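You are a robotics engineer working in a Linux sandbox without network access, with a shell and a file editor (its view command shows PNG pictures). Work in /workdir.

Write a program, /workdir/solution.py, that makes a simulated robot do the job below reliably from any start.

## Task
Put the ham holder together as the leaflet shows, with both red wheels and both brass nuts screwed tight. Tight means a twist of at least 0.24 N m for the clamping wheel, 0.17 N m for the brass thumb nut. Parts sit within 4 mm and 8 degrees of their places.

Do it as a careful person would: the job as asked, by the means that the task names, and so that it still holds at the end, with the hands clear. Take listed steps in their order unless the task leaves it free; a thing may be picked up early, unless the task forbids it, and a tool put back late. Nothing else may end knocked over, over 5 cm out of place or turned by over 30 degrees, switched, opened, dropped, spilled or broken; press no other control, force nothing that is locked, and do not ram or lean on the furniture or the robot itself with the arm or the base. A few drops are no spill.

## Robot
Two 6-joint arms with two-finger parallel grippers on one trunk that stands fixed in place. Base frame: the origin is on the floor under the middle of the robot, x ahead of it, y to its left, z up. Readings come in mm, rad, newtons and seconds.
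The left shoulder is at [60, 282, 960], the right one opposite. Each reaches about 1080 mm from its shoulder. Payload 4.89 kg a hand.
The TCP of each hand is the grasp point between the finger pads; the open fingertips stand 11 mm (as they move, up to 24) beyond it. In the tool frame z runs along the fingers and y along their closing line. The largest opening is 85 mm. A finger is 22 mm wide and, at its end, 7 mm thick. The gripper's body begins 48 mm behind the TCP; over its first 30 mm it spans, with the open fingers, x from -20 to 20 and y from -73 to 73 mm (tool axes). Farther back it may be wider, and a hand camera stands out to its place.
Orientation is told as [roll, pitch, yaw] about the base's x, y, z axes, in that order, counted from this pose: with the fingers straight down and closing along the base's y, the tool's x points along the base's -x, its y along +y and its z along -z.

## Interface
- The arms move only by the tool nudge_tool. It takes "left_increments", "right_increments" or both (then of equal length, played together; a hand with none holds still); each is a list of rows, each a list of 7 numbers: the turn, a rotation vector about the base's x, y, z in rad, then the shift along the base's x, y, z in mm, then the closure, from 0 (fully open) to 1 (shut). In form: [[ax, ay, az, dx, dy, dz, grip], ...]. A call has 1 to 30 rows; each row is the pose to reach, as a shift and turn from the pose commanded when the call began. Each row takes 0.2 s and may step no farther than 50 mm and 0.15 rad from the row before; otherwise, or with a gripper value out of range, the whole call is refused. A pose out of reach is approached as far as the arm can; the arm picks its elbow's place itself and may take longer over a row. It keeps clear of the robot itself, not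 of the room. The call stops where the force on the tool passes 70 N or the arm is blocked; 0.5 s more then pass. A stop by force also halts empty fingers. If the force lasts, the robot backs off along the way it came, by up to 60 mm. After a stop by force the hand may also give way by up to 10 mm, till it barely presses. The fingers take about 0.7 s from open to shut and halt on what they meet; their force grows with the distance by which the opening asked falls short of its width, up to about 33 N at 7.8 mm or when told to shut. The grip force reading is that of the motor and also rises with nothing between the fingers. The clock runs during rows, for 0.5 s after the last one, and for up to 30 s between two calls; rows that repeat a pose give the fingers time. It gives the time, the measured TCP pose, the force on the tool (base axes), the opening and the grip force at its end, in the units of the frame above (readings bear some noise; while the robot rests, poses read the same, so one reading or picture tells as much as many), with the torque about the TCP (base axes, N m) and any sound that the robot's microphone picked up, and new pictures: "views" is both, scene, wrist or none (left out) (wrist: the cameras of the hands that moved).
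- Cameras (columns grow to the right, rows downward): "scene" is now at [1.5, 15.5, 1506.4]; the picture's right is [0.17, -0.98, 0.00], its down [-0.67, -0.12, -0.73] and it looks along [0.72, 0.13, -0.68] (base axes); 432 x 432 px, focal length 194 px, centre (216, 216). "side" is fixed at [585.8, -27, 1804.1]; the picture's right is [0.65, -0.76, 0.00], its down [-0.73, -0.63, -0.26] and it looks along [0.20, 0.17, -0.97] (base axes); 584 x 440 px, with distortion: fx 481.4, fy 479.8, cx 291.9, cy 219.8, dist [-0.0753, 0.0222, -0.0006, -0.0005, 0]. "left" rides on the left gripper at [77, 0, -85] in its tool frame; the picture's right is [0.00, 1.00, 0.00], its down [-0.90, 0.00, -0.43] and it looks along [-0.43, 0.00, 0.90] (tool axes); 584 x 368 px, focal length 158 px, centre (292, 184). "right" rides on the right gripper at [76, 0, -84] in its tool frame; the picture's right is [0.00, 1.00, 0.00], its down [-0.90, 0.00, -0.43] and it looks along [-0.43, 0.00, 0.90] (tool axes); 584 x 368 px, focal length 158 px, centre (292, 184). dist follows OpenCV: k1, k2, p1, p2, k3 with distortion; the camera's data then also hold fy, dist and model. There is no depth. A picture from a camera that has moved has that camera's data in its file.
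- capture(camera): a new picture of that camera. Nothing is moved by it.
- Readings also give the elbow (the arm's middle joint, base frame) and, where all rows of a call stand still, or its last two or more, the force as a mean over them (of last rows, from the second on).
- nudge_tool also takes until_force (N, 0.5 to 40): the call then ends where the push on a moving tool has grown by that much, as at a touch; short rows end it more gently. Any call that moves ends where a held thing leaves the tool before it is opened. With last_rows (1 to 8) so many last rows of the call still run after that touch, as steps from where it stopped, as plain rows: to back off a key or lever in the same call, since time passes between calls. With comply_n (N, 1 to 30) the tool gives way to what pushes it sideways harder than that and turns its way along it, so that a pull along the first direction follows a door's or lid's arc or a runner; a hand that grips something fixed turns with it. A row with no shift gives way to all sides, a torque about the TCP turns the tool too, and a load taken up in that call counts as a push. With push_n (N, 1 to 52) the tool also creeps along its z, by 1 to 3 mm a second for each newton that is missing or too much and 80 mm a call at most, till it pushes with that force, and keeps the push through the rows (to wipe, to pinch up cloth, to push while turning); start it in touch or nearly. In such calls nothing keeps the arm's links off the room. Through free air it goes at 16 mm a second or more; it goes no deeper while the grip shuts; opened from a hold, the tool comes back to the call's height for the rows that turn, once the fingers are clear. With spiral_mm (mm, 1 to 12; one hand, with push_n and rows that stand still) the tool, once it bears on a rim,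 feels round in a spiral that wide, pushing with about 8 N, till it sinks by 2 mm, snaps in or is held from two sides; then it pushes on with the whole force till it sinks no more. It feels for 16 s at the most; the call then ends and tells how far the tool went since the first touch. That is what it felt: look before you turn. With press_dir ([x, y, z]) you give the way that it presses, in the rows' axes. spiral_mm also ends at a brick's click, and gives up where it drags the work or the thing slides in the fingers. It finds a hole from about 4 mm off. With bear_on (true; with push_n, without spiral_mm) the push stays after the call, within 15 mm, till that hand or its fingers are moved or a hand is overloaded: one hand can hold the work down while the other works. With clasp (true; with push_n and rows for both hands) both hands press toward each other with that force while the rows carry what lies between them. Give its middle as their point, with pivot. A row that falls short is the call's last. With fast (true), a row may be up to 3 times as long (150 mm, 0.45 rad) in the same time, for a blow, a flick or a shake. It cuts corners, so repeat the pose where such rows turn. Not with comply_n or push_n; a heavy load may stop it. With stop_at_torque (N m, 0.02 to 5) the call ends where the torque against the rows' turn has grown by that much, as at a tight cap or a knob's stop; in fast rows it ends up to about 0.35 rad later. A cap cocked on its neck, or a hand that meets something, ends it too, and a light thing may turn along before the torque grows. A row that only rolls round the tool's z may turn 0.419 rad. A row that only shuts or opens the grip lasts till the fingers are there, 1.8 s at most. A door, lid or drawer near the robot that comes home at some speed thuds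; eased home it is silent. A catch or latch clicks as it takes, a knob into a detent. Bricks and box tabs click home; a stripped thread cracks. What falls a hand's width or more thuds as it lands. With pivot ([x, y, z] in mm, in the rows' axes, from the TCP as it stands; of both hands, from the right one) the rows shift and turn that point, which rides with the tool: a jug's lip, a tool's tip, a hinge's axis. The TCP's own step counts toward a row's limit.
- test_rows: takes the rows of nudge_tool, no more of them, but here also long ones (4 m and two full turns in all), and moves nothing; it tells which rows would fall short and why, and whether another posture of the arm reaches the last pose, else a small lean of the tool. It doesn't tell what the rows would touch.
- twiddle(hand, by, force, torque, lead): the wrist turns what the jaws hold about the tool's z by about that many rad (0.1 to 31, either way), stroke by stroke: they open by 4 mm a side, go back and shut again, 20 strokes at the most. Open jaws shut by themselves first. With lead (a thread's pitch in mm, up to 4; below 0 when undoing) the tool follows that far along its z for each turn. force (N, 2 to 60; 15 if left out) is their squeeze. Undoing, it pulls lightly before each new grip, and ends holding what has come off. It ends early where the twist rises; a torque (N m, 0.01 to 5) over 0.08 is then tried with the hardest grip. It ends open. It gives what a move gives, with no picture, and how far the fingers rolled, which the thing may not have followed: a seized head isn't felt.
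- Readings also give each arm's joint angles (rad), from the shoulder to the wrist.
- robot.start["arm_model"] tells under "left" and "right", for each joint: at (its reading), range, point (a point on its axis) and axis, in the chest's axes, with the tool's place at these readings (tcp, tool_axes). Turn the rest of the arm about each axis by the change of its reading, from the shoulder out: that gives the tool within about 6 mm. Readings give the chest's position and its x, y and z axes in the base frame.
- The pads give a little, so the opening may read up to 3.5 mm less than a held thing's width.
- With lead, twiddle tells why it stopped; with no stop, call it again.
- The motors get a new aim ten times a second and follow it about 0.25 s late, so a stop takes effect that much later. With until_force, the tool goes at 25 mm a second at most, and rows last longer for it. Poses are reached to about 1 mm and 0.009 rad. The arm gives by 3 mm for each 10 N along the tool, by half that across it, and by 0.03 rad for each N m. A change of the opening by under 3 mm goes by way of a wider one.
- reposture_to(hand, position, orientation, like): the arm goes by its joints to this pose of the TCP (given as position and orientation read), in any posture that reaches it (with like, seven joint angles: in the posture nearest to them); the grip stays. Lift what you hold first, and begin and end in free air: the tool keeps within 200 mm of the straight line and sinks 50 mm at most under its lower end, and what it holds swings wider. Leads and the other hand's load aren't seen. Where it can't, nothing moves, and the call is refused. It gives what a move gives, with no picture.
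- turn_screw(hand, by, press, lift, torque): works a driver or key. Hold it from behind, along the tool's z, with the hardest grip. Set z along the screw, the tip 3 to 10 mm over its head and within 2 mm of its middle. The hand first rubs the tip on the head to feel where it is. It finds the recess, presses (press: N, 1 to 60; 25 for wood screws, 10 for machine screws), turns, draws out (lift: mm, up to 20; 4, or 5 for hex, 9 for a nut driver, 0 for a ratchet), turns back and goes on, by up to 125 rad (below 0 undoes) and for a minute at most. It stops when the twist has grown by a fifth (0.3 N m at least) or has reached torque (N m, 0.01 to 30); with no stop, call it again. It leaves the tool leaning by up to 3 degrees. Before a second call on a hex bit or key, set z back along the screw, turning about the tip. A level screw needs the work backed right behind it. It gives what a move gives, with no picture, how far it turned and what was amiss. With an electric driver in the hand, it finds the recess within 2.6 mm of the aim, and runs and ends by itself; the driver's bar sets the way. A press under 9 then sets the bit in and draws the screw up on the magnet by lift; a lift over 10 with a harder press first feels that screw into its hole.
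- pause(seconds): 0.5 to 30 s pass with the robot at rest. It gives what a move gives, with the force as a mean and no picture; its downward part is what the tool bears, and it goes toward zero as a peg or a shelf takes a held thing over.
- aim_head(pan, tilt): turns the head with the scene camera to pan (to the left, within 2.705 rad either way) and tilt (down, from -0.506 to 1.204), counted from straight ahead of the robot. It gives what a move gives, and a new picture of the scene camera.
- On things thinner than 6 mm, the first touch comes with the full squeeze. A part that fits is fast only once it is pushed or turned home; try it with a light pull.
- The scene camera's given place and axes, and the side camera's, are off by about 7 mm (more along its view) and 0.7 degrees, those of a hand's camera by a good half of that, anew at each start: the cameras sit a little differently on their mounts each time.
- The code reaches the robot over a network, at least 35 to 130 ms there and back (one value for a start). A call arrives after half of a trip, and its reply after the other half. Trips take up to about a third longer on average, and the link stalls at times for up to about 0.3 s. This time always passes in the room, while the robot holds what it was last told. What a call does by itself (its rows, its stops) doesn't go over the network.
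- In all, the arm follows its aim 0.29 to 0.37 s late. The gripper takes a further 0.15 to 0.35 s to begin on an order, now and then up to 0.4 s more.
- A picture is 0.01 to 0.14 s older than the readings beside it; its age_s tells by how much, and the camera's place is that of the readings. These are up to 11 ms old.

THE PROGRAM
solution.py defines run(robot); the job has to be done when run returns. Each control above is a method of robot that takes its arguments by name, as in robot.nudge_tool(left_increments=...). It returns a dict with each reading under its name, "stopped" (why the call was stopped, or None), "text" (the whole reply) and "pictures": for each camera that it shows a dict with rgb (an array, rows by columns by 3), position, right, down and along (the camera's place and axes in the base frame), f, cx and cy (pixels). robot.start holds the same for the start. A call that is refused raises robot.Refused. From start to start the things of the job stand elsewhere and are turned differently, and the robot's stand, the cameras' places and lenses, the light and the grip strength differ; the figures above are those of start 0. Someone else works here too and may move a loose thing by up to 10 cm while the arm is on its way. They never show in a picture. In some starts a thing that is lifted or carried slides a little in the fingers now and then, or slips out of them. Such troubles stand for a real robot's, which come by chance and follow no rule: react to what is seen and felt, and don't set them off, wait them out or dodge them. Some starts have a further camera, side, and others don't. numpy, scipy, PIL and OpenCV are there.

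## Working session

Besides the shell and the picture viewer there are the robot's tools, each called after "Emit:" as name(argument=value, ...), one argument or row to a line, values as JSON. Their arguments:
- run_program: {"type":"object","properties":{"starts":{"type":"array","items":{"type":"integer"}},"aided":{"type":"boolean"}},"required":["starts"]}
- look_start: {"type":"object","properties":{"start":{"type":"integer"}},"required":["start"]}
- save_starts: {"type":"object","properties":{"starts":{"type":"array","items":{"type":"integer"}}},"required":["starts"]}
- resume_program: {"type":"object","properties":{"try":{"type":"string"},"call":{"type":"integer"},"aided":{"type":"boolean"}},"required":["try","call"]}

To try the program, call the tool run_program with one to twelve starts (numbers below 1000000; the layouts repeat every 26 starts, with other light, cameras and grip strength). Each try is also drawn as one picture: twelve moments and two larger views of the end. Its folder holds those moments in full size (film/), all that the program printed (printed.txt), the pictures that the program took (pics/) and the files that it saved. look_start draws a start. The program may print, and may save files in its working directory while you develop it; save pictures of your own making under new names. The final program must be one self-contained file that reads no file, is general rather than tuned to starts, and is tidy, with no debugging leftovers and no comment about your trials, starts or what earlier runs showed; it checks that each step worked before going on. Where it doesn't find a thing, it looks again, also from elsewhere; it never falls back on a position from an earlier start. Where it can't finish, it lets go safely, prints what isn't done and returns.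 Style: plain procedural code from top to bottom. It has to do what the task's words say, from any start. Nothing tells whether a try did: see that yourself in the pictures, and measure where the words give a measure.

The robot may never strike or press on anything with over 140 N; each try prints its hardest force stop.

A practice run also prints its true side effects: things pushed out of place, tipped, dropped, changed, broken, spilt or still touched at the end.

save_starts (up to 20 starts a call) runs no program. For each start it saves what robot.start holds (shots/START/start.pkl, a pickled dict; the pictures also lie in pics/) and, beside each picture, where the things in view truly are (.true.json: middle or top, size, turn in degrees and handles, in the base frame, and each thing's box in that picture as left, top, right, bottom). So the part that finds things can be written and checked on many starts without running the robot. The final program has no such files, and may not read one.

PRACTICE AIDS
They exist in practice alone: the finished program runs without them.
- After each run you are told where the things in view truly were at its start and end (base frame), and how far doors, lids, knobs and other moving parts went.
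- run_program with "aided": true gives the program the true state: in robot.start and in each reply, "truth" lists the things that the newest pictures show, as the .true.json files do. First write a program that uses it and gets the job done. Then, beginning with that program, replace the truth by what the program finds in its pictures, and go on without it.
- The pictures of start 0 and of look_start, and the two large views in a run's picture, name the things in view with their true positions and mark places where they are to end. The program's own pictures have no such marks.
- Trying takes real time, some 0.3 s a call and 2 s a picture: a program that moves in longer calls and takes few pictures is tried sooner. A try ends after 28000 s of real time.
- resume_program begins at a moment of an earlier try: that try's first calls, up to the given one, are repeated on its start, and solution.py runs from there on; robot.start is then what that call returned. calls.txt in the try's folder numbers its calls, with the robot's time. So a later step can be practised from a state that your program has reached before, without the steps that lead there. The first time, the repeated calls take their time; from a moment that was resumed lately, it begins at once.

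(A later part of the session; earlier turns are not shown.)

Emit:
run_program(
  starts=[9,12,23,13,3,4,7,2,8,10,11,14],
)

```text
start 9: the program ran to its end; ended at 303 s after 163 calls; force stops 0; side effects: none; picture: runs/032_start9/film.png
truly, at the start (base frame, mm): ham holder board middle [862.0, 192.0, 824.0], turned -91.0 degrees; fat dish middle [967.0, 547.0, 748.0], turned -103.0 degrees; ham cradle middle [725.0, 462.0, 763.0], turned -103.0 degrees; wooden post middle [1062.0, -80.0, 795.0], turned -82.0 degrees; dowel middle [707.0, 331.0, 760.0], turned -78.0 degrees; cross arm middle [818.0, -160.0, 772.0], turned -124.0 degrees; hoof saddle middle [740.0, -40.0, 753.0], turned -90.0 degrees; clamp bar middle [686.0, 91.0, 750.0], turned -3.0 degrees; clamping wheel middle [678.0, 388.0, 750.0], turned -92.0 degrees; brass thumb nut middle [646.0, 301.0, 748.0], turned -101.0 degrees; clamping wheel middle [750.0, 390.0, 750.0], turned -90.0 degrees; brass thumb nut middle [697.0, 232.0, 748.0], turned -110.0 degrees; dowel holder middle [707.0, 331.0, 750.0], turned -78.0 degrees
truly, at the end (base frame, mm): ham holder board middle [863.0, 406.0, 824.0], turned -90.0 degrees; fat dish middle [863.0, 520.0, 772.0], turned -112.0 degrees; ham cradle middle [863.0, 521.0, 790.0], turned -90.0 degrees; wooden post middle [1080.0, -66.0, 795.0], turned -112.0 degrees; dowel middle [707.0, 331.0, 760.0], turned -78.0 degrees; cross arm middle [818.0, -160.0, 772.0], turned -124.0 degrees; hoof saddle middle [740.0, -40.0, 753.0], turned -90.0 degrees; clamp bar middle [686.0, 91.0, 750.0], turned -3.0 degrees; clamping wheel middle [863.0, 521.0, 781.0], turned -79.0 degrees; brass thumb nut middle [646.0, 301.0, 748.0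], turned -101.0 degrees; clamping wheel middle [750.0, 390.0, 750.0], turned -90.0 degrees; brass thumb nut middle [697.0, 232.0, 748.0], turned -110.0 degrees; dowel holder middle [707.0, 331.0, 750.0], turned -78.0 degrees
post: it does not sit in the fingers as it should
post: the right hand did not get through: it fell short
post: the right hand did not get through: None
post: the right hand did not get through: None
post: the right hand did not get through: None
post: the right hand did not get through: None
post: the right hand did not get through: None
post: the right hand did not get through: None
FAILED Trouble('the post could not be fitted')

start 12: the program ran to its end; ended at 756 s after 403 calls; force stops 6, the hardest at 91 N; side effects: ham arm is still touched; ham saddle is still touched; picture: runs/032_start12/film.png
truly, at the start (base frame, mm): ham holder board middle [901.0, 196.0, 824.0], turned -92.0 degrees; fat dish middle [901.0, 535.0, 748.0], turned -79.0 degrees; ham cradle middle [714.0, 508.0, 763.0], turned -68.0 degrees; wooden post middle [1038.0, -64.0, 795.0], turned -61.0 degrees; dowel middle [665.0, 257.0, 760.0], turned -107.0 degrees; cross arm middle [750.0, -183.0, 772.0], turned -100.0 degrees; hoof saddle middle [725.0, -67.0, 753.0], turned -79.0 degrees; clamp bar middle [779.0, 97.0, 750.0], turned -3.0 degrees; clamping wheel middle [730.0, 297.0, 750.0], turned -117.0 degrees; brass thumb nut middle [710.0, 171.0, 748.0], turned -117.0 degrees; clamping wheel middle [781.0, 375.0, 750.0], turned -85.0 degrees; brass thumb nut middle [773.0, 245.0, 748.0], turned -98.0 degrees; dowel holder middle [665.0, 257.0, 750.0], turned -107.0 degrees
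truly, at the end (base frame, mm): ham holder board middle [840.0, 507.0, 824.0], turned -66.0 degrees; fat dish middle [792.0, 612.0, 772.0], turned -52.0 degrees; ham cradle middle [792.0, 611.0, 790.0], turned -66.0 degrees; wooden post middle [898.0, 379.0, 819.0], turned -65.0 degrees; dowel middle [888.0, 402.0, 874.0], turned -80.0 degrees; cross arm middle [894.0, 388.0, 906.0], turned -65.0 degrees; hoof saddle middle [854.0, 323.0, 927.0], turned -64.0 degrees; clamp bar middle [779.0, 97.0, 750.0], turned -3.0 degrees; clamping wheel middle [793.0, 611.0, 781.0], turned -144.0 degrees; brass thumb nut middle [710.0, 171.0, 748.0], turned -117.0 degrees; clamping wheel middle [908.0, 356.0, 904.0], turned -108.0 degrees; brass thumb nut middle [773.0, 245.0, 748.0], turned -98.0 degrees; dowel holder middle [665.0, 257.0, 750.0], turned -107.0 degrees; leaflet middle [1158.0, 289.0, 873.0], turned -91.0 degrees
arm: it sticks on its pin
saddle: it is not where it was
saddle: it has shifted too far in the fingers
saddle: the left hand did not get through: stopped in row 15 (left hand): the force on the tool passed its limit at 70 N (the readings are from after the stop); the commanded pose is now the measured one
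saddle: the left hand did not get through: stopped in row 5 (left hand): the force on the tool passed its limit at 70 N (the readings are from after the stop); the commanded pose is now the measured one
saddle: the left hand did not get through: stopped in row 5 (left hand): the force on the tool passed its limit at 86 N (the readings are from after the stop); the commanded pose is now the measured one
saddle: the left hand did not get through: stopped in row 4 (left hand): the force on the tool passed its limit at 78 N (the readings are from after the stop); the commanded pose is now the measured one
saddle: the left hand did not get through: stopped in row 4 (left hand): the force on the tool passed its limit at 81 N (the readings are from after the stop); the commanded pose is now the measured one
saddle: the left hand did not get through: stopped in row 4 (left hand): the force on the tool passed its limit at 91 N (the readings are from after the stop); the commanded pose is now the measured one
FAILED Trouble('the saddle could not be fitted')

start 23: the program ran to its end; ended at 334 s after 172 calls; force stops 0; side effects: none; picture: runs/032_start23/film.png
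truly, at the start (base frame, mm): ham holder board middle [892.0, 242.0, 824.0], turned -96.0 degrees; fat dish middle [908.0, 589.0, 748.0], turned -92.0 degrees; ham cradle middle [722.0, 497.0, 763.0], turned -85.0 degrees; wooden post middle [1042.0, -124.0, 795.0], turned -75.0 degrees; dowel middle [754.0, 265.0, 760.0], turned -91.0 degrees; cross arm middle [868.0, -210.0, 772.0], turned -89.0 degrees; hoof saddle middle [785.0, -51.0, 753.0], turned -98.0 degrees; clamp bar middle [710.0, 114.0, 750.0], turned 8.0 degrees; clamping wheel middle [656.0, 313.0, 750.0], turned -62.0 degrees; brass thumb nut middle [762.0, 137.0, 748.0], turned -82.0 degrees; clamping wheel middle [750.0, 394.0, 750.0], turned -75.0 degrees; brass thumb nut middle [694.0, 225.0, 748.0], turned -76.0 degrees; dowel holder middle [754.0, 265.0, 750.0], turned -91.0 degrees
truly, at the end (base frame, mm): ham holder board middle [857.0, 439.0, 824.0], turned -87.0 degrees; fat dish middle [850.0, 554.0, 772.0], turned -88.0 degrees; ham cradle middle [850.0, 553.0, 790.0], turned -86.0 degrees; wooden post middle [1059.0, -109.0, 795.0], turned -109.0 degrees; dowel middle [754.0, 265.0, 760.0], turned -91.0 degrees; cross arm middle [868.0, -210.0, 772.0], turned -89.0 degrees; hoof saddle middle [785.0, -51.0, 753.0], turned -98.0 degrees; clamp bar middle [710.0, 114.0, 750.0], turned 8.0 degrees; clamping wheel middle [850.0, 554.0, 781.0], turned -82.0 degrees; brass thumb nut middle [762.0, 137.0, 748.0], turned -82.0 degrees; clamping wheel middle [750.0, 394.0, 750.0], turned -75.0 degrees; brass thumb nut middle [694.0, 225.0, 748.0], turned -76.0 degrees; dowel holder middle [754.0, 265.0, 750.0], turned -91.0 degrees
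post: it does not sit in the fingers as it should
post: the right hand did not get through: None
post: the right hand did not get through: None
post: the right hand did not get through: None
post: the right hand did not get through: None
post: the right hand did not get through: None
post: the right hand did not get through: None
post: the right hand did not get through: None
FAILED Trouble('the post could not be fitted')

start 13: the program ran to its end; ended at 1056 s after 633 calls; force stops 0; side effects: none; picture: runs/032_start13/film.png
truly, at the start (base frame, mm): ham holder board middle [890.0, 246.0, 824.0], turned -95.0 degrees; fat dish middle [940.0, 584.0, 748.0], turned -104.0 degrees; ham cradle middle [704.0, 515.0, 763.0], turned -89.0 degrees; wooden post middle [997.0, -145.0, 795.0], turned -69.0 degrees; dowel middle [688.0, 313.0, 760.0], turned -57.0 degrees; cross arm middle [805.0, -157.0, 772.0], turned -60.0 degrees; hoof saddle middle [758.0, -10.0, 753.0], turned -88.0 degrees; clamp bar middle [744.0, 98.0, 750.0], turned -12.0 degrees; clamping wheel middle [755.0, 448.0, 750.0], turned -95.0 degrees; brass thumb nut middle [664.0, 152.0, 748.0], turned -96.0 degrees; clamping wheel middle [729.0, 389.0, 750.0], turned -92.0 degrees; brass thumb nut middle [751.0, 254.0, 748.0], turned -70.0 degrees; dowel holder middle [688.0, 313.0, 750.0], turned -57.0 degrees
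truly, at the end (base frame, mm): ham holder board middle [862.0, 447.0, 824.0], turned -90.0 degrees; fat dish middle [862.0, 562.0, 772.0], turned -103.0 degrees; ham cradle middle [862.0, 562.0, 790.0], turned -90.0 degrees; wooden post middle [861.0, 307.0, 819.0], turned -90.0 degrees; dowel middle [862.0, 333.0, 874.0], turned -75.0 degrees; cross arm middle [862.0, 318.0, 906.0], turned -90.0 degrees; hoof saddle middle [862.0, 358.0, 907.0], turned -90.0 degrees; clamp bar middle [862.0, 358.0, 930.0], turned -91.0 degrees; clamping wheel middle [861.0, 282.0, 904.0], turned -130.0 degrees; brass thumb nut middle [664.0, 152.0, 748.0], turned -96.0 degrees; clamping wheel middle [862.0, 562.0, 781.0], turned -176.0 degrees; brass thumb nut middle [751.0, 254.0, 748.0], turned -70.0 degrees; dowel holder middle [688.0, 313.0, 750.0], turned -57.0 degrees
arm: it sticks on its pin
bar: the board is not where it was
bar: neither hand can get at it
bar: the bar is nowhere to be seen
bar: the bar is nowhere to be seen
bar: the bar is nowhere to be seen
bar: the bar is nowhere to be seen
bar: the bar is nowhere to be seen
bar: the bar is nowhere to be seen
FAILED Trouble('the bar could not be fitted')

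start 3: the program ran to its end; ended at 595 s after 321 calls; force stops 0; side effects: ham knob1 is still touched; picture: runs/032_start3/film.png
truly, at the start (base frame, mm): ham holder board middle [862.0, 198.0, 824.0], turned -90.0 degrees; fat dish middle [981.0, 577.0, 748.0], turned -117.0 degrees; ham cradle middle [713.0, 517.0, 763.0], turned -108.0 degrees; wooden post middle [967.0, -140.0, 795.0], turned -95.0 degrees; dowel middle [665.0, 321.0, 760.0], turned -99.0 degrees; cross arm middle [845.0, -137.0, 772.0], turned -93.0 degrees; hoof saddle middle [806.0, -37.0, 753.0], turned -89.0 degrees; clamp bar middle [678.0, 116.0, 750.0], turned -22.0 degrees; clamping wheel middle [681.0, 400.0, 750.0], turned -104.0 degrees; brass thumb nut middle [655.0, 234.0, 748.0], turned -78.0 degrees; clamping wheel middle [747.0, 298.0, 750.0], turned -101.0 degrees; brass thumb nut middle [709.0, 238.0, 748.0], turned -98.0 degrees; dowel holder middle [665.0, 321.0, 750.0], turned -99.0 degrees
truly, at the end (base frame, mm): ham holder board middle [854.0, 380.0, 824.0], turned -88.0 degrees; fat dish middle [851.0, 495.0, 772.0], turned -115.0 degrees; ham cradle middle [851.0, 495.0, 790.0], turned -88.0 degrees; wooden post middle [858.0, 240.0, 819.0], turned -87.0 degrees; dowel middle [857.0, 264.0, 874.0], turned -74.0 degrees; cross arm middle [858.0, 250.0, 906.0], turned -89.0 degrees; hoof saddle middle [806.0, -37.0, 753.0], turned -89.0 degrees; clamp bar middle [678.0, 116.0, 750.0], turned -22.0 degrees; brass thumb nut middle [655.0, 234.0, 748.0], turned -78.0 degrees; clamping wheel middle [747.0, 298.0, 750.0], turned -101.0 degrees; brass thumb nut middle [709.0, 238.0, 748.0], turned -98.0 degrees; dowel holder middle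 [665.0, 321.0, 750.0], turned -99.0 degrees; leaflet middle [1134.0, 147.0, 873.0], turned -100.0 degrees
wheel 2: there is no free way for the hand
wheel 2: there is no free way for the hand
wheel 2: there is no free way for the hand
wheel 2: there is no free way for the hand
wheel 2: there is no free way for the hand
wheel 2: there is no free way for the hand
wheel 2: there is no free way for the hand
wheel 2: there is no free way for the hand
FAILED Trouble('the wheel 2 could not be fitted')

start 4: the program ran to its end; ended at 1054 s after 599 calls; force stops 0; side effects: none; picture: runs/032_start4/film.png
truly, at the start (base frame, mm): ham holder board middle [912.0, 241.0, 824.0], turned -91.0 degrees; fat dish middle [939.0, 563.0, 748.0], turned -95.0 degrees; ham cradle middle [734.0, 482.0, 763.0], turned -69.0 degrees; wooden post middle [981.0, -76.0, 795.0], turned -61.0 degrees; dowel middle [662.0, 317.0, 760.0], turned -95.0 degrees; cross arm middle [728.0, -161.0, 772.0], turned -113.0 degrees; hoof saddle middle [706.0, -8.0, 753.0], turned -78.0 degrees; clamp bar middle [704.0, 109.0, 750.0], turned 31.0 degrees; clamping wheel middle [751.0, 314.0, 750.0], turned -100.0 degrees; brass thumb nut middle [669.0, 235.0, 748.0], turned -104.0 degrees; clamping wheel middle [696.0, 393.0, 750.0], turned -108.0 degrees; brass thumb nut middle [768.0, 239.0, 748.0], turned -70.0 degrees; dowel holder middle [662.0, 317.0, 750.0], turned -95.0 degrees
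truly, at the end (base frame, mm): ham holder board middle [846.0, 496.0, 824.0], turned -76.0 degrees; fat dish middle [817.0, 608.0, 772.0], turned -80.0 degrees; ham cradle middle [817.0, 608.0, 790.0], turned -76.0 degrees; wooden post middle [880.0, 361.0, 819.0], turned -76.0 degrees; dowel middle [873.0, 385.0, 874.0], turned -116.0 degrees; cross arm middle [877.0, 370.0, 906.0], turned -76.0 degrees; hoof saddle middle [868.0, 408.0, 907.0], turned -76.0 degrees; clamp bar middle [867.0, 408.0, 930.0], turned 104.0 degrees; clamping wheel middle [818.0, 608.0, 781.0], turned -155.0 degrees; brass thumb nut middle [925.0, 423.0, 933.0], turned -133.0 degrees; clamping wheel middle [886.0, 336.0, 904.0], turned -128.0 degrees; brass thumb nut middle [809.0, 394.0, 933.0], turned -98.0 degrees; dowel holder middle [662.0, 317.0, 750.0], turned -95.0 degrees
ALL DONE [np.float64(0.46), np.float64(0.37), np.float64(0.24), np.float64(0.21)]

start 7: the program ran to its end; ended at 1258 s after 757 calls; force stops 1, the hardest at 70 N; side effects: none; picture: runs/032_start7/film.png
truly, at the start (base frame, mm): ham holder board middle [912.0, 175.0, 824.0], turned -89.0 degrees; fat dish middle [915.0, 480.0, 748.0], turned -103.0 degrees; ham cradle middle [728.0, 495.0, 763.0], turned -102.0 degrees; wooden post middle [963.0, -152.0, 795.0], turned -63.0 degrees; dowel middle [661.0, 257.0, 760.0], turned -108.0 degrees; cross arm middle [769.0, -131.0, 772.0], turned -87.0 degrees; hoof saddle middle [712.0, -10.0, 753.0], turned -77.0 degrees; clamp bar middle [695.0, 132.0, 750.0], turned 33.0 degrees; clamping wheel middle [656.0, 342.0, 750.0], turned -108.0 degrees; brass thumb nut middle [775.0, 307.0, 748.0], turned -80.0 degrees;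 clamping wheel middle [718.0, 395.0, 750.0], turned -101.0 degrees; brass thumb nut middle [789.0, 238.0, 748.0], turned -70.0 degrees; dowel holder middle [661.0, 257.0, 750.0], turned -108.0 degrees
truly, at the end (base frame, mm): ham holder board middle [842.0, 584.0, 824.0], turned -81.0 degrees; fat dish middle [825.0, 698.0, 772.0], turned -93.0 degrees; ham cradle middle [825.0, 698.0, 790.0], turned -81.0 degrees; wooden post middle [863.0, 446.0, 819.0], turned -82.0 degrees; dowel middle [845.0, 473.0, 880.0], turned -91.0 degrees; cross arm middle [860.0, 454.0, 916.0], turned -77.0 degrees; hoof saddle middle [712.0, -10.0, 753.0], turned -77.0 degrees; clamp bar middle [695.0, 132.0, 750.0], turned 33.0 degrees; clamping wheel middle [825.0, 698.0, 781.0], turned -160.0 degrees; brass thumb nut middle [775.0, 307.0, 748.0], turned -80.0 degrees; clamping wheel middle [718.0, 395.0, 750.0], turned -101.0 degrees; brass thumb nut middle [789.0, 238.0, 748.0], turned -70.0 degrees; dowel holder middle [661.0, 257.0, 750.0], turned -108.0 degrees; leaflet middle [1148.0, 158.0, 873.0], turned -87.0 degrees
arm: it has slipped out of the fingers
arm: it sticks on its pin
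arm: it sticks on its pin
arm: it sticks on its pin
arm: it sticks on its pin
arm: it has slipped out of the fingers
arm: it sticks on its pin
arm: it is not in its place
FAILED Trouble('the arm could not be fitted')

start 2: the program ran to its end; ended at 1094 s after 603 calls; force stops 0; side effects: none; picture: runs/032_start2/film.png
truly, at the start (base frame, mm): ham holder board middle [895.0, 200.0, 824.0], turned -84.0 degrees; fat dish middle [952.0, 574.0, 748.0], turned -65.0 degrees; ham cradle middle [708.0, 526.0, 763.0], turned -111.0 degrees; wooden post middle [1012.0, -92.0, 795.0], turned -109.0 degrees; dowel middle [745.0, 303.0, 760.0], turned -85.0 degrees; cross arm middle [769.0, -158.0, 772.0], turned -94.0 degrees; hoof saddle middle [793.0, -51.0, 753.0], turned -100.0 degrees; clamp bar middle [734.0, 119.0, 750.0], turned 28.0 degrees; clamping wheel middle [665.0, 411.0, 750.0], turned -110.0 degrees; brass thumb nut middle [681.0, 253.0, 748.0], turned -108.0 degrees; clamping wheel middle [679.0, 333.0, 750.0], turned -104.0 degrees; brass thumb nut middle [737.0, 234.0, 748.0], turned -68.0 degrees; dowel holder middle [745.0, 303.0, 750.0], turned -85.0 degrees
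truly, at the end (base frame, mm): ham holder board middle [846.0, 496.0, 824.0], turned -77.0 degrees; fat dish middle [820.0, 608.0, 772.0], turned -51.0 degrees; ham cradle middle [819.0, 608.0, 790.0], turned -76.0 degrees; wooden post middle [879.0, 360.0, 819.0], turned -77.0 degrees; dowel middle [872.0, 384.0, 874.0], turned -90.0 degrees; cross arm middle [876.0, 370.0, 906.0], turned -75.0 degrees; hoof saddle middle [865.0, 407.0, 907.0], turned -74.0 degrees; clamp bar middle [865.0, 408.0, 930.0], turned 106.0 degrees; clamping wheel middle [884.0, 336.0, 904.0], turned -143.0 degrees; brass thumb nut middle [923.0, 423.0, 933.0], turned -125.0 degrees; clamping wheel middle [820.0, 608.0, 781.0], turned -157.0 degrees; brass thumb nut middle [807.0, 392.0, 933.0], turned -80.0 degrees; dowel holder middle [745.0, 303.0, 750.0], turned -85.0 degrees
dish: it is not where it was
arm: it has shifted too far in the fingers
ALL DONE [np.float64(0.55), np.float64(0.4), np.float64(0.3), np.float64(0.25)]

start 8: the program ran to its end; ended at 1007 s after 529 calls; force stops 0; side effects: none; picture: runs/032_start8/film.png
truly, at the start (base frame, mm): ham holder board middle [931.0, 228.0, 824.0], turned -96.0 degrees; fat dish middle [910.0, 575.0, 748.0], turned -69.0 degrees; ham cradle middle [704.0, 447.0, 763.0], turned -88.0 degrees; wooden post middle [1031.0, -116.0, 795.0], turned -124.0 degrees; dowel middle [744.0, 244.0, 760.0], turned -115.0 degrees; cross arm middle [839.0, -211.0, 772.0], turned -80.0 degrees; hoof saddle middle [856.0, -33.0, 753.0], turned -105.0 degrees; clamp bar middle [764.0, 110.0, 750.0], turned 22.0 degrees; clamping wheel middle [658.0, 362.0, 750.0], turned -112.0 degrees; brass thumb nut middle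 [673.0, 114.0, 748.0], turned -76.0 degrees; clamping wheel middle [657.0, 299.0, 750.0], turned -89.0 degrees; brass thumb nut middle [788.0, 337.0, 748.0], turned -79.0 degrees; dowel holder middle [744.0, 244.0, 750.0], turned -115.0 degrees
truly, at the end (base frame, mm): ham holder board middle [834.0, 598.0, 824.0], turned -77.0 degrees; fat dish middle [807.0, 710.0, 772.0], turned -55.0 degrees; ham cradle middle [807.0, 710.0, 790.0], turned -76.0 degrees; wooden post middle [866.0, 462.0, 819.0], turned -76.0 degrees; dowel middle [860.0, 486.0, 874.0], turned -105.0 degrees; cross arm middle [863.0, 472.0, 906.0], turned -76.0 degrees; hoof saddle middle [853.0, 510.0, 907.0], turned -76.0 degrees; clamp bar middle [855.0, 510.0, 930.0], turned 104.0 degrees; clamping wheel middle [872.0, 438.0, 904.0], turned -140.0 degrees; brass thumb nut middle [796.0, 496.0, 933.0], turned -102.0 degrees; clamping wheel middle [807.0, 710.0, 781.0], turned -156.0 degrees; brass thumb nut middle [912.0, 524.0, 933.0], turned -101.0 degrees; dowel holder middle [744.0, 244.0, 750.0], turned -115.0 degrees
ALL DONE [np.float64(0.47), np.float64(0.39), np.float64(0.27), np.float64(0.3)]

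start 10: the program ran to its end; ended at 1125 s after 609 calls; force stops 0; side effects: none; picture: runs/032_start10/film.png
truly, at the start (base frame, mm): ham holder board middle [875.0, 196.0, 824.0], turned -95.0 degrees; fat dish middle [1000.0, 518.0, 748.0], turned -118.0 degrees; ham cradle middle [744.0, 525.0, 763.0], turned -121.0 degrees; wooden post middle [972.0, -129.0, 795.0], turned -100.0 degrees; dowel middle [693.0, 324.0, 760.0], turned -76.0 degrees; cross arm middle [827.0, -159.0, 772.0], turned -116.0 degrees; hoof saddle middle [741.0, -47.0, 753.0], turned -90.0 degrees; clamp bar middle [691.0, 114.0, 750.0], turned 19.0 degrees; clamping wheel middle [688.0, 432.0, 750.0], turned -98.0 degrees; brass thumb nut middle [700.0, 237.0, 748.0], turned -65.0 degrees; clamping wheel middle [741.0, 406.0, 750.0], turned -93.0 degrees; brass thumb nut middle [750.0, 221.0, 748.0], turned -90.0 degrees; dowel holder middle [693.0, 324.0, 750.0], turned -76.0 degrees
truly, at the end (base frame, mm): ham holder board middle [857.0, 420.0, 824.0], turned -89.0 degrees; fat dish middle [855.0, 535.0, 772.0], turned -117.0 degrees; ham cradle middle [854.0, 535.0, 790.0], turned -89.0 degrees; wooden post middle [860.0, 280.0, 819.0], turned -89.0 degrees; dowel middle [860.0, 305.0, 874.0], turned -76.0 degrees; cross arm middle [860.0, 290.0, 906.0], turned -89.0 degrees; hoof saddle middle [860.0, 329.0, 907.0], turned -89.0 degrees; clamp bar middle [860.0, 330.0, 930.0], turned 91.0 degrees; clamping wheel middle [860.0, 255.0, 904.0], turned -120.0 degrees; brass thumb nut middle [920.0, 330.0, 933.0], turned -88.0 degrees; clamping wheel middle [855.0, 535.0, 781.0], turned -170.0 degrees; brass thumb nut middle [800.0, 329.0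, 933.0], turned -117.0 degrees; dowel holder middle [693.0, 324.0, 750.0], turned -76.0 degrees
arm: it sticks on its pin
bar: it is not where it was
ALL DONE [np.float64(0.56), np.float64(0.45), np.float64(0.28), np.float64(0.29)]

start 11: the program ran to its end; ended at 1095 s after 610 calls; force stops 0; side effects: none; picture: runs/032_start11/film.png
truly, at the start (base frame, mm): ham holder board middle [909.0, 241.0, 824.0], turned -92.0 degrees; fat dish middle [965.0, 542.0, 748.0], turned -97.0 degrees; ham cradle middle [715.0, 497.0, 763.0], turned -66.0 degrees; wooden post middle [943.0, -41.0, 795.0], turned -104.0 degrees; dowel middle [756.0, 323.0, 760.0], turned -64.0 degrees; cross arm middle [770.0, -166.0, 772.0], turned -105.0 degrees; hoof saddle middle [814.0, -38.0, 753.0], turned -101.0 degrees; clamp bar middle [777.0, 91.0, 750.0], turned 6.0 degrees; clamping wheel middle [690.0, 349.0, 750.0], turned -86.0 degrees; brass thumb nut middle [719.0, 113.0, 748.0], turned -126.0 degrees; clamping wheel middle [788.0, 403.0, 750.0], turned -82.0 degrees; brass thumb nut middle [709.0, 213.0, 748.0], turned -66.0 degrees; dowel holder middle [756.0, 323.0, 750.0], turned -64.0 degrees
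truly, at the end (base frame, mm): ham holder board middle [817.0, 608.0, 824.0], turned -62.0 degrees; fat dish middle [761.0, 709.0, 772.0], turned -68.0 degrees; ham cradle middle [761.0, 710.0, 790.0], turned -62.0 degrees; wooden post middle [883.0, 484.0, 819.0], turned -62.0 degrees; dowel middle [870.0, 506.0, 874.0], turned -70.0 degrees; cross arm middle [877.0, 494.0, 906.0], turned -61.0 degrees; hoof saddle middle [857.0, 528.0, 907.0], turned -61.0 degrees; clamp bar middle [857.0, 528.0, 930.0], turned 119.0 degrees; clamping wheel middle [762.0, 709.0, 781.0], turned -141.0 degrees; brass thumb nut middle [805.0, 499.0, 933.0], turned -152.0 degrees; clamping wheel middle [894.0, 463.0, 904.0], turned -126.0 degrees; brass thumb nut middle [910.0, 558.0, 933.0], turned -83.0 degrees; dowel holder middle [756.0, 323.0, 750.0], turned -64.0 degrees
cradle: it is not where it was
ALL DONE [np.float64(0.46), np.float64(0.46), np.float64(0.22), np.float64(0.27)]

start 14: the program ran to its end; ended at 1054 s after 610 calls; force stops 0; side effects: none; picture: runs/032_start14/film.png
truly, at the start (base frame, mm): ham holder board middle [934.0, 231.0, 824.0], turned -83.0 degrees; fat dish middle [950.0, 574.0, 748.0], turned -102.0 degrees; ham cradle middle [745.0, 518.0, 763.0], turned -60.0 degrees; wooden post middle [933.0, -62.0, 795.0], turned -102.0 degrees; dowel middle [664.0, 323.0, 760.0], turned -110.0 degrees; cross arm middle [794.0, -144.0, 772.0], turned -103.0 degrees; hoof saddle middle [768.0, -41.0, 753.0], turned -91.0 degrees; clamp bar middle [713.0, 103.0, 750.0], turned 21.0 degrees; clamping wheel middle [786.0, 309.0, 750.0], turned -69.0 degrees; brass thumb nut middle [652.0, 248.0, 748.0], turned -65.0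 degrees; clamping wheel middle [758.0, 383.0, 750.0], turned -104.0 degrees; brass thumb nut middle [796.0, 191.0, 748.0], turned -108.0 degrees; dowel holder middle [664.0, 323.0, 750.0], turned -110.0 degrees
truly, at the end (base frame, mm): ham holder board middle [830.0, 596.0, 824.0], turned -70.0 degrees; fat dish middle [790.0, 704.0, 772.0], turned -81.0 degrees; ham cradle middle [791.0, 705.0, 790.0], turned -70.0 degrees; wooden post middle [878.0, 465.0, 819.0], turned -70.0 degrees; dowel middle [869.0, 488.0, 874.0], turned -105.0 degrees; cross arm middle [874.0, 474.0, 906.0], turned -70.0 degrees; hoof saddle middle [861.0, 511.0, 907.0], turned -70.0 degrees; clamp bar middle [860.0, 510.0, 930.0], turned 110.0 degrees; clamping wheel middle [886.0, 441.0, 904.0], turned -88.0 degrees; brass thumb nut middle [917.0, 531.0, 933.0], turned -92.0 degrees; clamping wheel middle [792.0, 704.0, 781.0], turned -149.0 degrees; brass thumb nut middle [804.0, 490.0, 933.0], turned -146.0 degrees; dowel holder middle [664.0, 323.0, 750.0], turned -110.0 degrees
ALL DONE [np.float64(0.49), np.float64(0.38), np.float64(0.21), np.float64(0.23)]
```

```bash
cd /workdir; for s in 12 13 10; do echo == $s; sed -n '/\] arm$/,/TROUBLE/p' runs/032_start$s/trace.txt | sed '/TROUBLE/q' | grep -v "seen\|gap\|in fingers\|down\|shift" | cut -c1-150 ; done
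```

```text
== 12
[204 t=390 r=615] arm
[213 t=410 r=634]   hold 0.47 [ 0.43 -0.67] free 0.79 5.23 [ 1.61 -0.47 -2.31] 2.85 39.9
[213 t=410 r=635]   assembly 0.85 [-0.07  0.1   0.  ] -0.01
[214 t=411 r=636]   hover [-0.27  0.07 38.23] [-0.12 -0.28  0.06]
[216 t=414 r=638]   hold 0.67 [-0.66 -0.04] free 0.74 2.89 [-0.01  0.15 -1.71] 1.11 39.9
[216 t=414 r=638]   entered [ 0.18 -0.42 30.93] 0.66
[217 t=415 r=639]   push 30.93 [ 0.9   1.    1.   -0.05 -0.04  0.02]
[220 t=420 r=646]   push 17.97 [ 0.5   0.9   0.7  -0.03 -0.08  0.02]
[223 t=426 r=655]   push 13.93 [ 0.1  -0.9   5.    0.   -0.05 -0.01]
[226 t=428 r=660]   hold 0.33 [-1.53 -0.37] free 0.74 10.2 [3.52 0.32 0.1 ] 6.91 39.9
[227 t=430 r=662]   push 17.12 [ 0.1   1.4   1.5  -0.01 -0.04 -0.01]
[230 t=436 r=672]   push 16.19 [ 2.3  -2.3   5.7  -0.03 -0.08  0.03]
[233 t=440 r=677]   push 16.61 [-0.8  -0.5  -1.5   0.17  0.01 -0.11]
[236 t=444 r=687]   hold 0.67 [0.23 0.21] free 0.88 2.41 [ 0.5   0.06 -0.37] 2.03 39.9
[237 t=446 r=688]   push 16.29 [-0.3   0.2   4.    0.01 -0.01 -0.06]
[240 t=450 r=695]   push 16.69 [ 1.4  -2.   -0.2   0.08 -0.03  0.03]
[243 t=456 r=704]   push 16.12 [ 2.4  -2.    6.4  -0.02 -0.07  0.01]
[246 t=458 r=710]   hold 0.7 [-0.28 -0.28] free 0.72 1.85 [-0.58 -0.27  0.8 ] -1.05 39.9
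[247 t=460 r=712]   push 16.11 [ 2.9   0.6  -0.6   0.12 -0.03  0.1 ]
[249 t=465 r=720] TROUBLE arm: it sticks on its pin
== 13
[207 t=366 r=528] arm
[218 t=385 r=546]   hold 0.27 [-1.17  0.34] free 0.88 15.9 [  2.08  -0.18 -14.76] -0.52 39.9
[234 t=414 r=576]   hold 0.84 [ 0.33 -0.29] free 0.8 0.78 [ 0.46 -0.16 -0.65] -0.09 40.0
[234 t=414 r=576]   assembly 0.89 [-0.05 -0.08 -0.  ] -0.01
[235 t=416 r=577]   hover [-0.18 -0.51 36.67] [ 0.11  0.23 -0.09]
[237 t=418 r=580]   hold 0.74 [-0.04  0.08] free 0.8 2.01 [-0.45  0.07  0.42] -1.46 40.0
[237 t=418 r=580]   entered [ 1.16 -0.45 29.57] 0.13
[238 t=419 r=581]   push 29.57 [ 0.8   0.5  -1.4   0.02  0.01 -0.01]
[241 t=424 r=589]   push 16.73 [-0.5  -2.5  -0.9  -0.03 -0.01  0.01]
[244 t=429 r=599]   push 14.0 [-2.    1.    2.4   0.01  0.01 -0.09]
[247 t=432 r=604]   hold 0.25 [0.5  0.43] free 0.95 9.27 [ 3.24 -0.03  0.09] 7.62 40.0
[248 t=433 r=606]   push 18.49 [ 0.9   0.5  -1.1   0.01  0.    0.01]
[251 t=439 r=614]   push 15.86 [-1.2   0.3   0.3   0.14  0.03 -0.05]
[254 t=443 r=619]   push 16.59 [-1.9   2.2  -2.6   0.16  0.01 -0.09]
[257 t=448 r=627]   hold 0.74 [0.23 0.44] free 0.94 1.77 [0.33 0.38 0.24] 1.36 40.0
[258 t=449 r=629]   push 15.49 [-3.7   3.    4.    0.07  0.03 -0.11]
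[261 t=452 r=636]   push 16.19 [ 0.7  -0.1  -1.9   0.08  0.02 -0.02]
[264 t=458 r=646]   push 15.26 [ 1.2  -1.7   1.8   0.04 -0.01 -0.01]
[267 t=461 r=651]   hold 0.82 [ 0.28 -0.2 ] free 0.89 1.66 [ 0.21 -0.24  0.74] 0.78 40.0
[268 t=462 r=652]   push 15.68 [ 2.    3.1  -2.6   0.2  -0.01  0.01]
[270 t=467 r=661] TROUBLE arm: it sticks on its pin
== 10
[213 t=395 r=590] arm
[223 t=413 r=607]   hold 0.89 [-0.11 -0.03] free 0.84 0.75 [ 0.08  0.01 -0.66] -0.05 39.9
[238 t=441 r=631]   hold 0.71 [-0.19  0.09] free 0.86 1.58 [-0.37 -0.04 -0.46] -0.99 39.9
[238 t=441 r=631]   assembly 0.9 [-0.   -0.13 -0.  ] -0.02
[243 t=446 r=636]   hover [ 0.59 -0.9  37.85] [0.17 0.   0.31]
[245 t=449 r=639]   hold 0.66 [-0.08 -0.19] free 0.85 1.66 [-0.2  -0.34 -0.56] -0.95 39.9
[245 t=449 r=639]   entered [ 0.5  -0.18 31.25] 0.23
[246 t=450 r=640]   push 31.25 [-1.    0.2  -0.3   0.04  0.02  0.03]
[249 t=454 r=646]   push 21.63 [-0.6  -0.5   0.    0.06  0.01  0.02]
[252 t=461 r=655]   push 15.1 [-1.8  -2.8   1.    0.04  0.04 -0.01]
[255 t=463 r=660]   hold 0.55 [0.89 0.22] free 0.86 9.21 [ 2.82  0.   -1.28] 7.34 39.9
[256 t=465 r=662]   push 19.34 [-1.8  -0.5   0.6   0.05  0.03 -0.03]
[259 t=471 r=671]   push 15.44 [-0.4  -2.2   5.1  -0.07 -0.04  0.  ]
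[262 t=474 r=677]   push 15.16 [-2.8  -1.5  -3.6   0.29  0.03 -0.04]
[265 t=479 r=686]   hold 0.8 [0.6  0.13] free 0.9 2.2 [0.64 0.04 0.99] 1.07 39.9
[266 t=481 r=687]   push 16.33 [-1.   -0.7   4.    0.08 -0.01  0.03]
[269 t=485 r=694]   push 16.45 [-0.5  -2.3  -1.7   0.21  0.03  0.02]
[272 t=491 r=705]   push 16.21 [ 0.4  -5.4   2.7   0.07  0.03 -0.02]
[275 t=493 r=710]   hold 0.78 [-0.21 -0.03] free 0.85 1.2 [-0.05  0.06 -0.62] 0.54 39.9
[276 t=495 r=712]   push 16.58 [ 0.1  -4.2  -1.7   0.19  0.    0.02]
[278 t=500 r=721] TROUBLE arm: it sticks on its pin
```

```bash
cd /workdir && sed -n '/^235 /,/^252 /p' runs/032_start13/calls.log | sed 's/stopped in row/STOP/; s/(left hand).*//' | cut -c1-200; python3 show.py 32s13 234 237 247 257 267 218 >/dev/null
```

```text
235 415.7 nudge l n=1 [-0.   -0.   -0.    0.48 -2.09 -9.27  1.  ] {} -> [867.1 324.1 934.7] [ 0.23 -0.11 90.99] F[ 0.1  0.3 -0.9] T[-0.04  0.02  0.01] gap 40.0 25.9 
236 417.6 nudge l n=6 [-0.   -0.   -0.    0.    0.   -5.67  1.  ] {'until_force': 3} -> [868.5 324.2 927.6] [ 0.23 -0.11 90.99] F[-0.7 -1.  -1.3] T[-0.01 -0.02  0.03] gap 40.0 26.1 
238 418.9 pause l n=1 [0 0 0 0 0 0 0] {'seconds': 0.5} -> [868.5 324.2 927.8] [ 0.23 -0.11 90.99] F[ 0.4 -0.5 -1.7] T[-0.02  0.01 -0.02] gap 40.0 25.5 
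239 421.3 nudge l n=9 [ -0.    -0.    -0.     0.1    0.06 -25.07   1.  ] {'until_force': 7.0} -> [867.7 323.8 911.9] [ 0.   0.  91.1] F[-0.1 -0.2 -0.3] T[ 0.06 -0.02  0.03] gap 40.0 25.8 STOP 9 
240 422.4 nudge l n=2 [ 0.    0.    0.01 -0.24  0.78  3.    1.  ] {} -> [867.7 324.3 914.7] [ 0.11  0.11 92.02] F[ 0.6 -2.7 -0.5] T[-0.04 -0.01 -0.03] gap 40.0 25.6 
241 423.5 pause l n=1 [0 0 0 0 0 0 0] {'seconds': 0.5} -> [867.7 324.3 914.7] [ 0.11  0.11 92.13] F[-0.9 -3.5 -1.2] T[-0.07 -0.01  0.  ] gap 40.0 25.8 
242 425.1 nudge l n=5 [  0.     0.     0.    -0.06  -0.3  -12.23   1.  ] {'until_force': 7.5} -> [867.9 323.9 912. ] [-0.11  0.17 92.02] F[-0.3 -3.  -1.2] T[0.12 0.   0.02] gap 40.0 25.7 STOP 5 
243 428.4 nudge l n=13 [-0.  -0.  -0.   0.   0.  -1.5  1. ] {} -> [868.1 323.9 912. ] [ 0.17  0.   91.85] F[-1.2  0.1  2.6] T[-0.05  0.01 -0.1 ] gap 40.0 26.2 
244 429.4 pause l n=1 [0 0 0 0 0 0 0] {'seconds': 0.5} -> [868.2 323.9 912. ] [ 0.17  0.   91.85] F[-2.4  0.   2.1] T[-0.03  0.01 -0.1 ] gap 40.0 26.2 
245 430.9 nudge l n=4 [ 0.    0.    0.   -0.24  0.12 -9.5   1.  ] {'until_force': 8.0} -> [867.9 323.7 911. ] [ 0.11 -0.11 91.85] F[ 0.1 -0.8  1.3] T[ 0.09 -0.01  0.04] gap 40.0 25.9 STOP 4 
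246 432.0 nudge l n=2 [-0.    0.   -0.02 -0.06 -0.41  3.    1.  ] {} -> [867.9 323.8 914. ] [ 0.11 -0.17 90.87] F[ 0.  -0.4 -1. ] T[-0.03 -0.02  0.  ] gap 40.0 26.0 
248 433.2 pause l n=1 [0 0 0 0 0 0 0] {'seconds': 0.5} -> [867.9 323.7 913.9] [ 0.11 -0.17 90.87] F[ 0.5 -0.5 -1.4] T[-0.03  0.    0.  ] gap 40.0 25.8 
249 434.8 nudge l n=5 [  0.    -0.     0.     0.11   0.06 -13.99   1.  ] {'until_force': 8.5} -> [868.1 323.5 911.2] [-0.11 -0.17 90.81] F[-0.2 -0.7  1. ] T[ 0.13 -0.04  0.  ] gap 40.0 25.4 STOP 5 
250 438.1 nudge l n=13 [ 0.  -0.   0.   0.   0.  -1.5  1. ] {} -> [868.1 323.5 911.4] [-0.11 -0.29 90.87] F[-1.8 -0.9 -0.6] T[ 0.06  0.03 -0.03] gap 40.0 26.3 
251 439.1 pause l n=1 [0 0 0 0 0 0 0] {'seconds': 0.5} -> [868.1 323.5 911.4] [-0.11 -0.29 90.87] F[-1.6 -0.7  0. ] T[ 0.1   0.03 -0.06] gap 40.0 26.2 
252 440.5 nudge l n=4 [ -0.     0.     0.    -0.14   0.04 -11.36   1.  ] {'until_force': 9.0} -> [868.3 323.5 910.9] [-0.29 -0.23 90.81] F[ 0.2 -0.2  1.3] T[ 0.13 -0.03 -0.05] gap 40.0 25.9 STOP 4 
```

View /workdir/v/a.png

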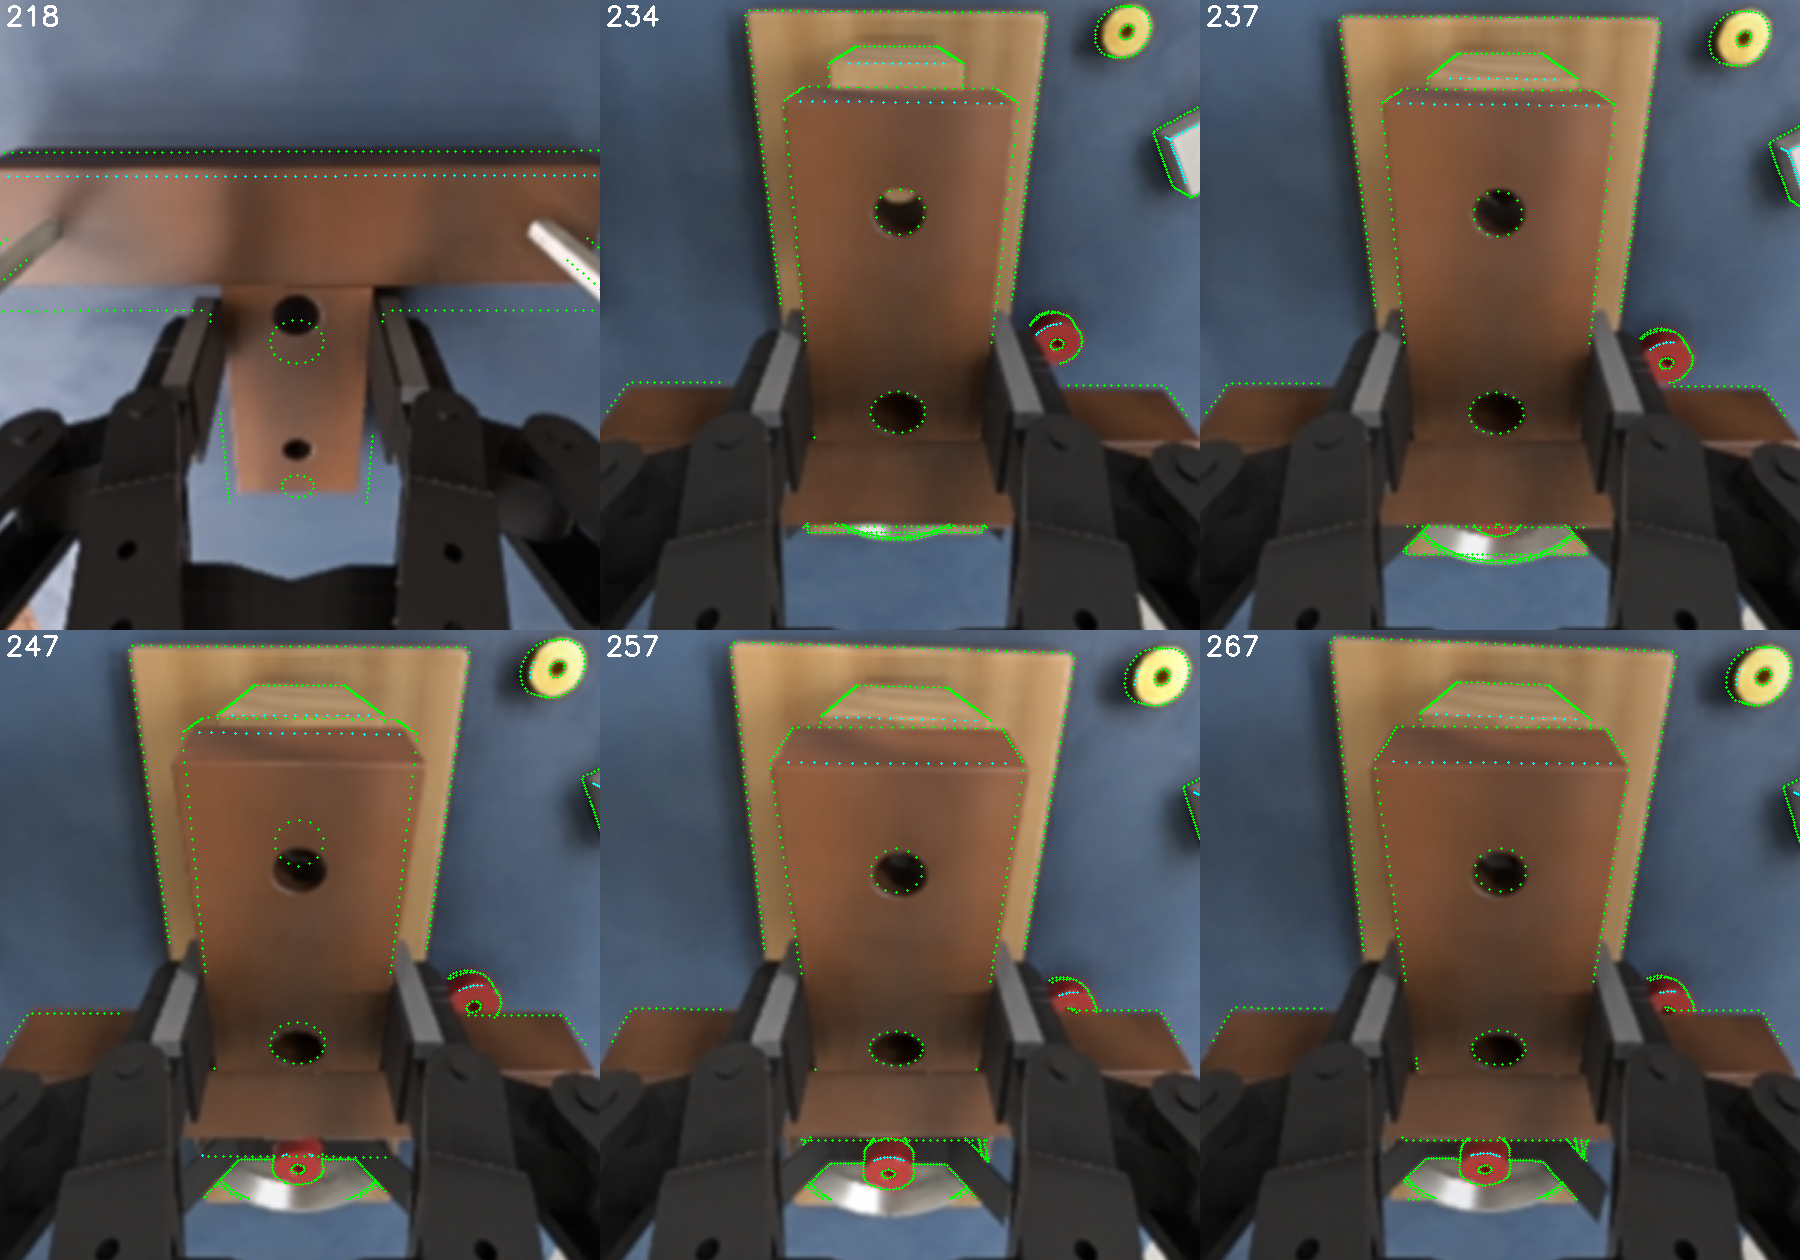

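```bash
cd /workdir && for r in 030_start1 030_start5 030_start6 032_start4 032_start8 032_start11 032_start14 032_start2 032_start3; do echo == $r; sed -n '/\] arm$/,/CHECKPOINT/p' runs/$r/trace.txt | grep "hover\|entered\|push\|bears\|blocked\|TROUBLE\|hold" | sed 's/ t=[0-9]* r=[0-9]*//' | cut -c1-110 | tail -9 ; done
```

```text
== 030_start1
[243]   hold 0.42 [0.42 0.06] free 0.8 7.87 [ 2.2  -0.02 -0.6 ] 6.65 40.0
[243]   entered [-0.81 -0.86 16.04] 8.23
[246]   hold 0.91 [ 0.21 -0.01] free 0.92 0.59 [ 0.15 -0.05  0.32] 0.22 40.0
[247]   hover [-0.45 -0.11 37.92] [-0.09  0.1  -0.27]
[249]   hold 0.83 [-0.11 -0.36] free 0.78 1.13 [ 0.07 -0.24 -0.75] 0.39 40.0
[249]   entered [-0.03  0.05 30.75] 0.41
[250]   push 30.75 [ 0.2  -0.6  -0.4  -0.01  0.01  0.03]
[252]   push 4.25 [ 0.7   0.4   0.6  -0.03  0.    0.03]
[253]   bears True [-0.09 -0.07  0.04]
== 030_start5
[377]   hold 0.75 [-0.28  0.13] free 0.75 0.28 [-0.24  0.11  0.05] -0.16 39.9
[393]   hold 0.77 [0.32 0.15] free 0.79 0.72 [ 0.47  0.21 -0.59] -0.07 40.1
[395]   hover [ 0.16  0.15 37.5 ] [ 0.08 -0.27  0.19]
[397]   hold 0.7 [-0.13  0.21] free 0.75 1.17 [ 0.01  0.26 -0.76] -0.32 40.1
[397]   entered [ 0.41 -0.63 31.6 ] 0.29
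[398]   push 31.6 [-0.3  -0.6  -0.9   0.01 -0.03 -0.01]
[400]   push 4.5 [-0.3   0.3  -0.8   0.03 -0.02  0.04]
[401]   bears True [ 0.44 -0.35  0.1 ]
== 030_start6
[277]   hold 0.75 [0.58 0.36] free 0.76 1.11 [ 0.6   0.49 -0.58] -0.45 40.3
[278]   hover [-0.04  0.1  37.54] [-0.09 -0.19 -0.09]
[280]   hold 0.67 [-0.12 -0.02] free 0.8 2.02 [-0.5   0.08  0.09] -1.68 40.3
[280]   entered [ 0.6  -0.11 31.44] 0.16
[281]   push 31.44 [-0.5  -0.2  -0.3  -0.03  0.06  0.03]
[283]   push 4.54 [-0.3   0.1  -0.7  -0.01  0.01 -0.01]
[284]   bears True [ 0.39  0.94 -0.1 ]
== 032_start4
[211]   hold 0.67 [ 0.22 -0.29] free 0.68 1.07 [ 0.29 -0.2  -0.7 ] -0.29 39.9
[213]   hover [ 0.24  0.04 38.17] [-0.19 -0.17  0.14]
[215]   hold 0.59 [-0.26  0.21] free 0.65 1.87 [-0.64  0.29  0.29] -1.39 39.9
[215]   entered [-0.61 -0.26 31.07] 0.34
[216]   push 31.07 [ 0.3   0.9   0.4   0.   -0.03 -0.01]
[218]   push 5.11 [ 3.6   1.1   0.7  -0.06 -0.03  0.06]
[219]   bears True [-0.31 -0.36  0.07]
== 032_start8
[250]   hold 0.78 [-0.1  0.1] free 0.8 0.76 [0.01 0.09 0.13] -0.5 40.0
[266]   hold 0.53 [-0.18  0.05] free 0.79 2.98 [ 0.47  0.32 -2.06] 0.95 40.0
[267]   hover [-0.42  0.05 37.87] [-0.36 -0.14  0.04]
[269]   hold 0.75 [-0.08 -0.13] free 0.79 0.43 [-0.05 -0.07 -0.25] -0.15 40.0
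[269]   entered [ 0.03  0.21 32.37] 0.2
[270]   push 32.37 [ 0.5  -1.    0.2   0.   -0.04  0.03]
[272]   push 4.77 [ 1.2  -0.7   0.6   0.02 -0.02  0.05]
[273]   bears True [-0.21  0.67  0.58]
== 032_start11
[261]   hold 0.35 [ 0.41 -0.07] free 0.72 6.75 [ 2.22 -0.09 -0.47] 5.44 40.3
[262]   push 11.95 [ 5.4  -2.8  -0.8   0.12 -0.05  0.13]
[265]   push 10.75 [ 3.2  -5.5   2.6   0.08  0.02 -0.04]
[268]   push 10.67 [-0.8  -1.6  -2.    0.11  0.08 -0.08]
[270]   push 11.16 [ 0.9   0.1   7.8  -0.02 -0.1   0.09]
[272]   push 9.76 [-0.1   0.6  15.5   0.06 -0.03  0.01]
[274]   push 7.82 [-1.4  -0.7  21.4   0.07  0.   -0.02]
[276]   push 5.62 [-0.6  -2.3  22.5   0.06  0.   -0.11]
[277]   bears True [-0.81  1.04 -2.45]
== 032_start14
[213]   hold 0.92 [0.35 0.19] free 0.84 0.77 [ 0.53  0.2  -0.61] 0.15 39.9
[229]   hold 0.78 [ 0.85 -0.33] free 0.75 1.94 [ 1.2  -0.72  0.36] 1.05 39.8
[231]   hover [-0.23 -0.22 37.43] [-0.11 -0.04  0.15]
[233]   hold 0.8 [-0.09  0.19] free 0.85 1.23 [-0.19  0.19 -0.33] -0.73 39.8
[233]   entered [-0.17 -0.46 31.83] 0.23
[234]   push 31.83 [ 0.4  -0.2   0.2  -0.04 -0.03 -0.01]
[236]   push 4.43 [ 1.2  -0.6   0.4   0.   -0.04 -0.03]
[237]   bears True [ 0.21 -0.22 -0.3 ]
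== 032_start2
[304]   push 12.07 [ 1.   -2.4  -1.9   0.12  0.03  0.04]
[307]   push 11.67 [ 0.8  -0.4   3.5   0.01  0.02  0.09]
[310]   hold 0.74 [0.18 0.3 ] free 0.67 3.0 [-1.17  0.27  0.15] -1.87 40.0
[311]   push 11.83 [ 1.4   2.6  -3.6   0.18 -0.01  0.07]
[313]   push 11.35 [-0.8   3.2   9.1  -0.11 -0.09  0.01]
[315]   push 9.65 [ 1.3   1.3  14.9  -0.06 -0.02 -0.05]
[317]   push 7.25 [-3.4  -0.7  21.5   0.01  0.05 -0.11]
[319]   push 5.12 [-1.2   1.6  21.2   0.04  0.03 -0.05]
[320]   bears True [-1.06 -0.44 -1.23]
== 032_start3
[295]   push 14.39 [-0.4   0.7   0.8   0.01 -0.01  0.01]
[298]   hold 0.84 [0.21 0.19] free 0.92 1.14 [0.21 0.21 0.32] 0.72 40.0
[299]   push 11.18 [-0.5   0.5   4.2   0.11 -0.03 -0.01]
[302]   push 12.59 [ 0.4  -3.4   0.2   0.07 -0.09  0.07]
[305]   push 10.8 [-1.7  -2.4   4.7   0.02 -0.01 -0.02]
[307]   push 9.67 [-0.5  -0.8  11.9   0.   -0.05 -0.01]
[309]   push 7.54 [-0.1  -2.7  17.2   0.   -0.04  0.05]
[311]   push 5.34 [-2.   -1.4  18.8   0.05 -0.02 -0.06]
[312]   bears True [-0.39  0.16 -0.94]
```

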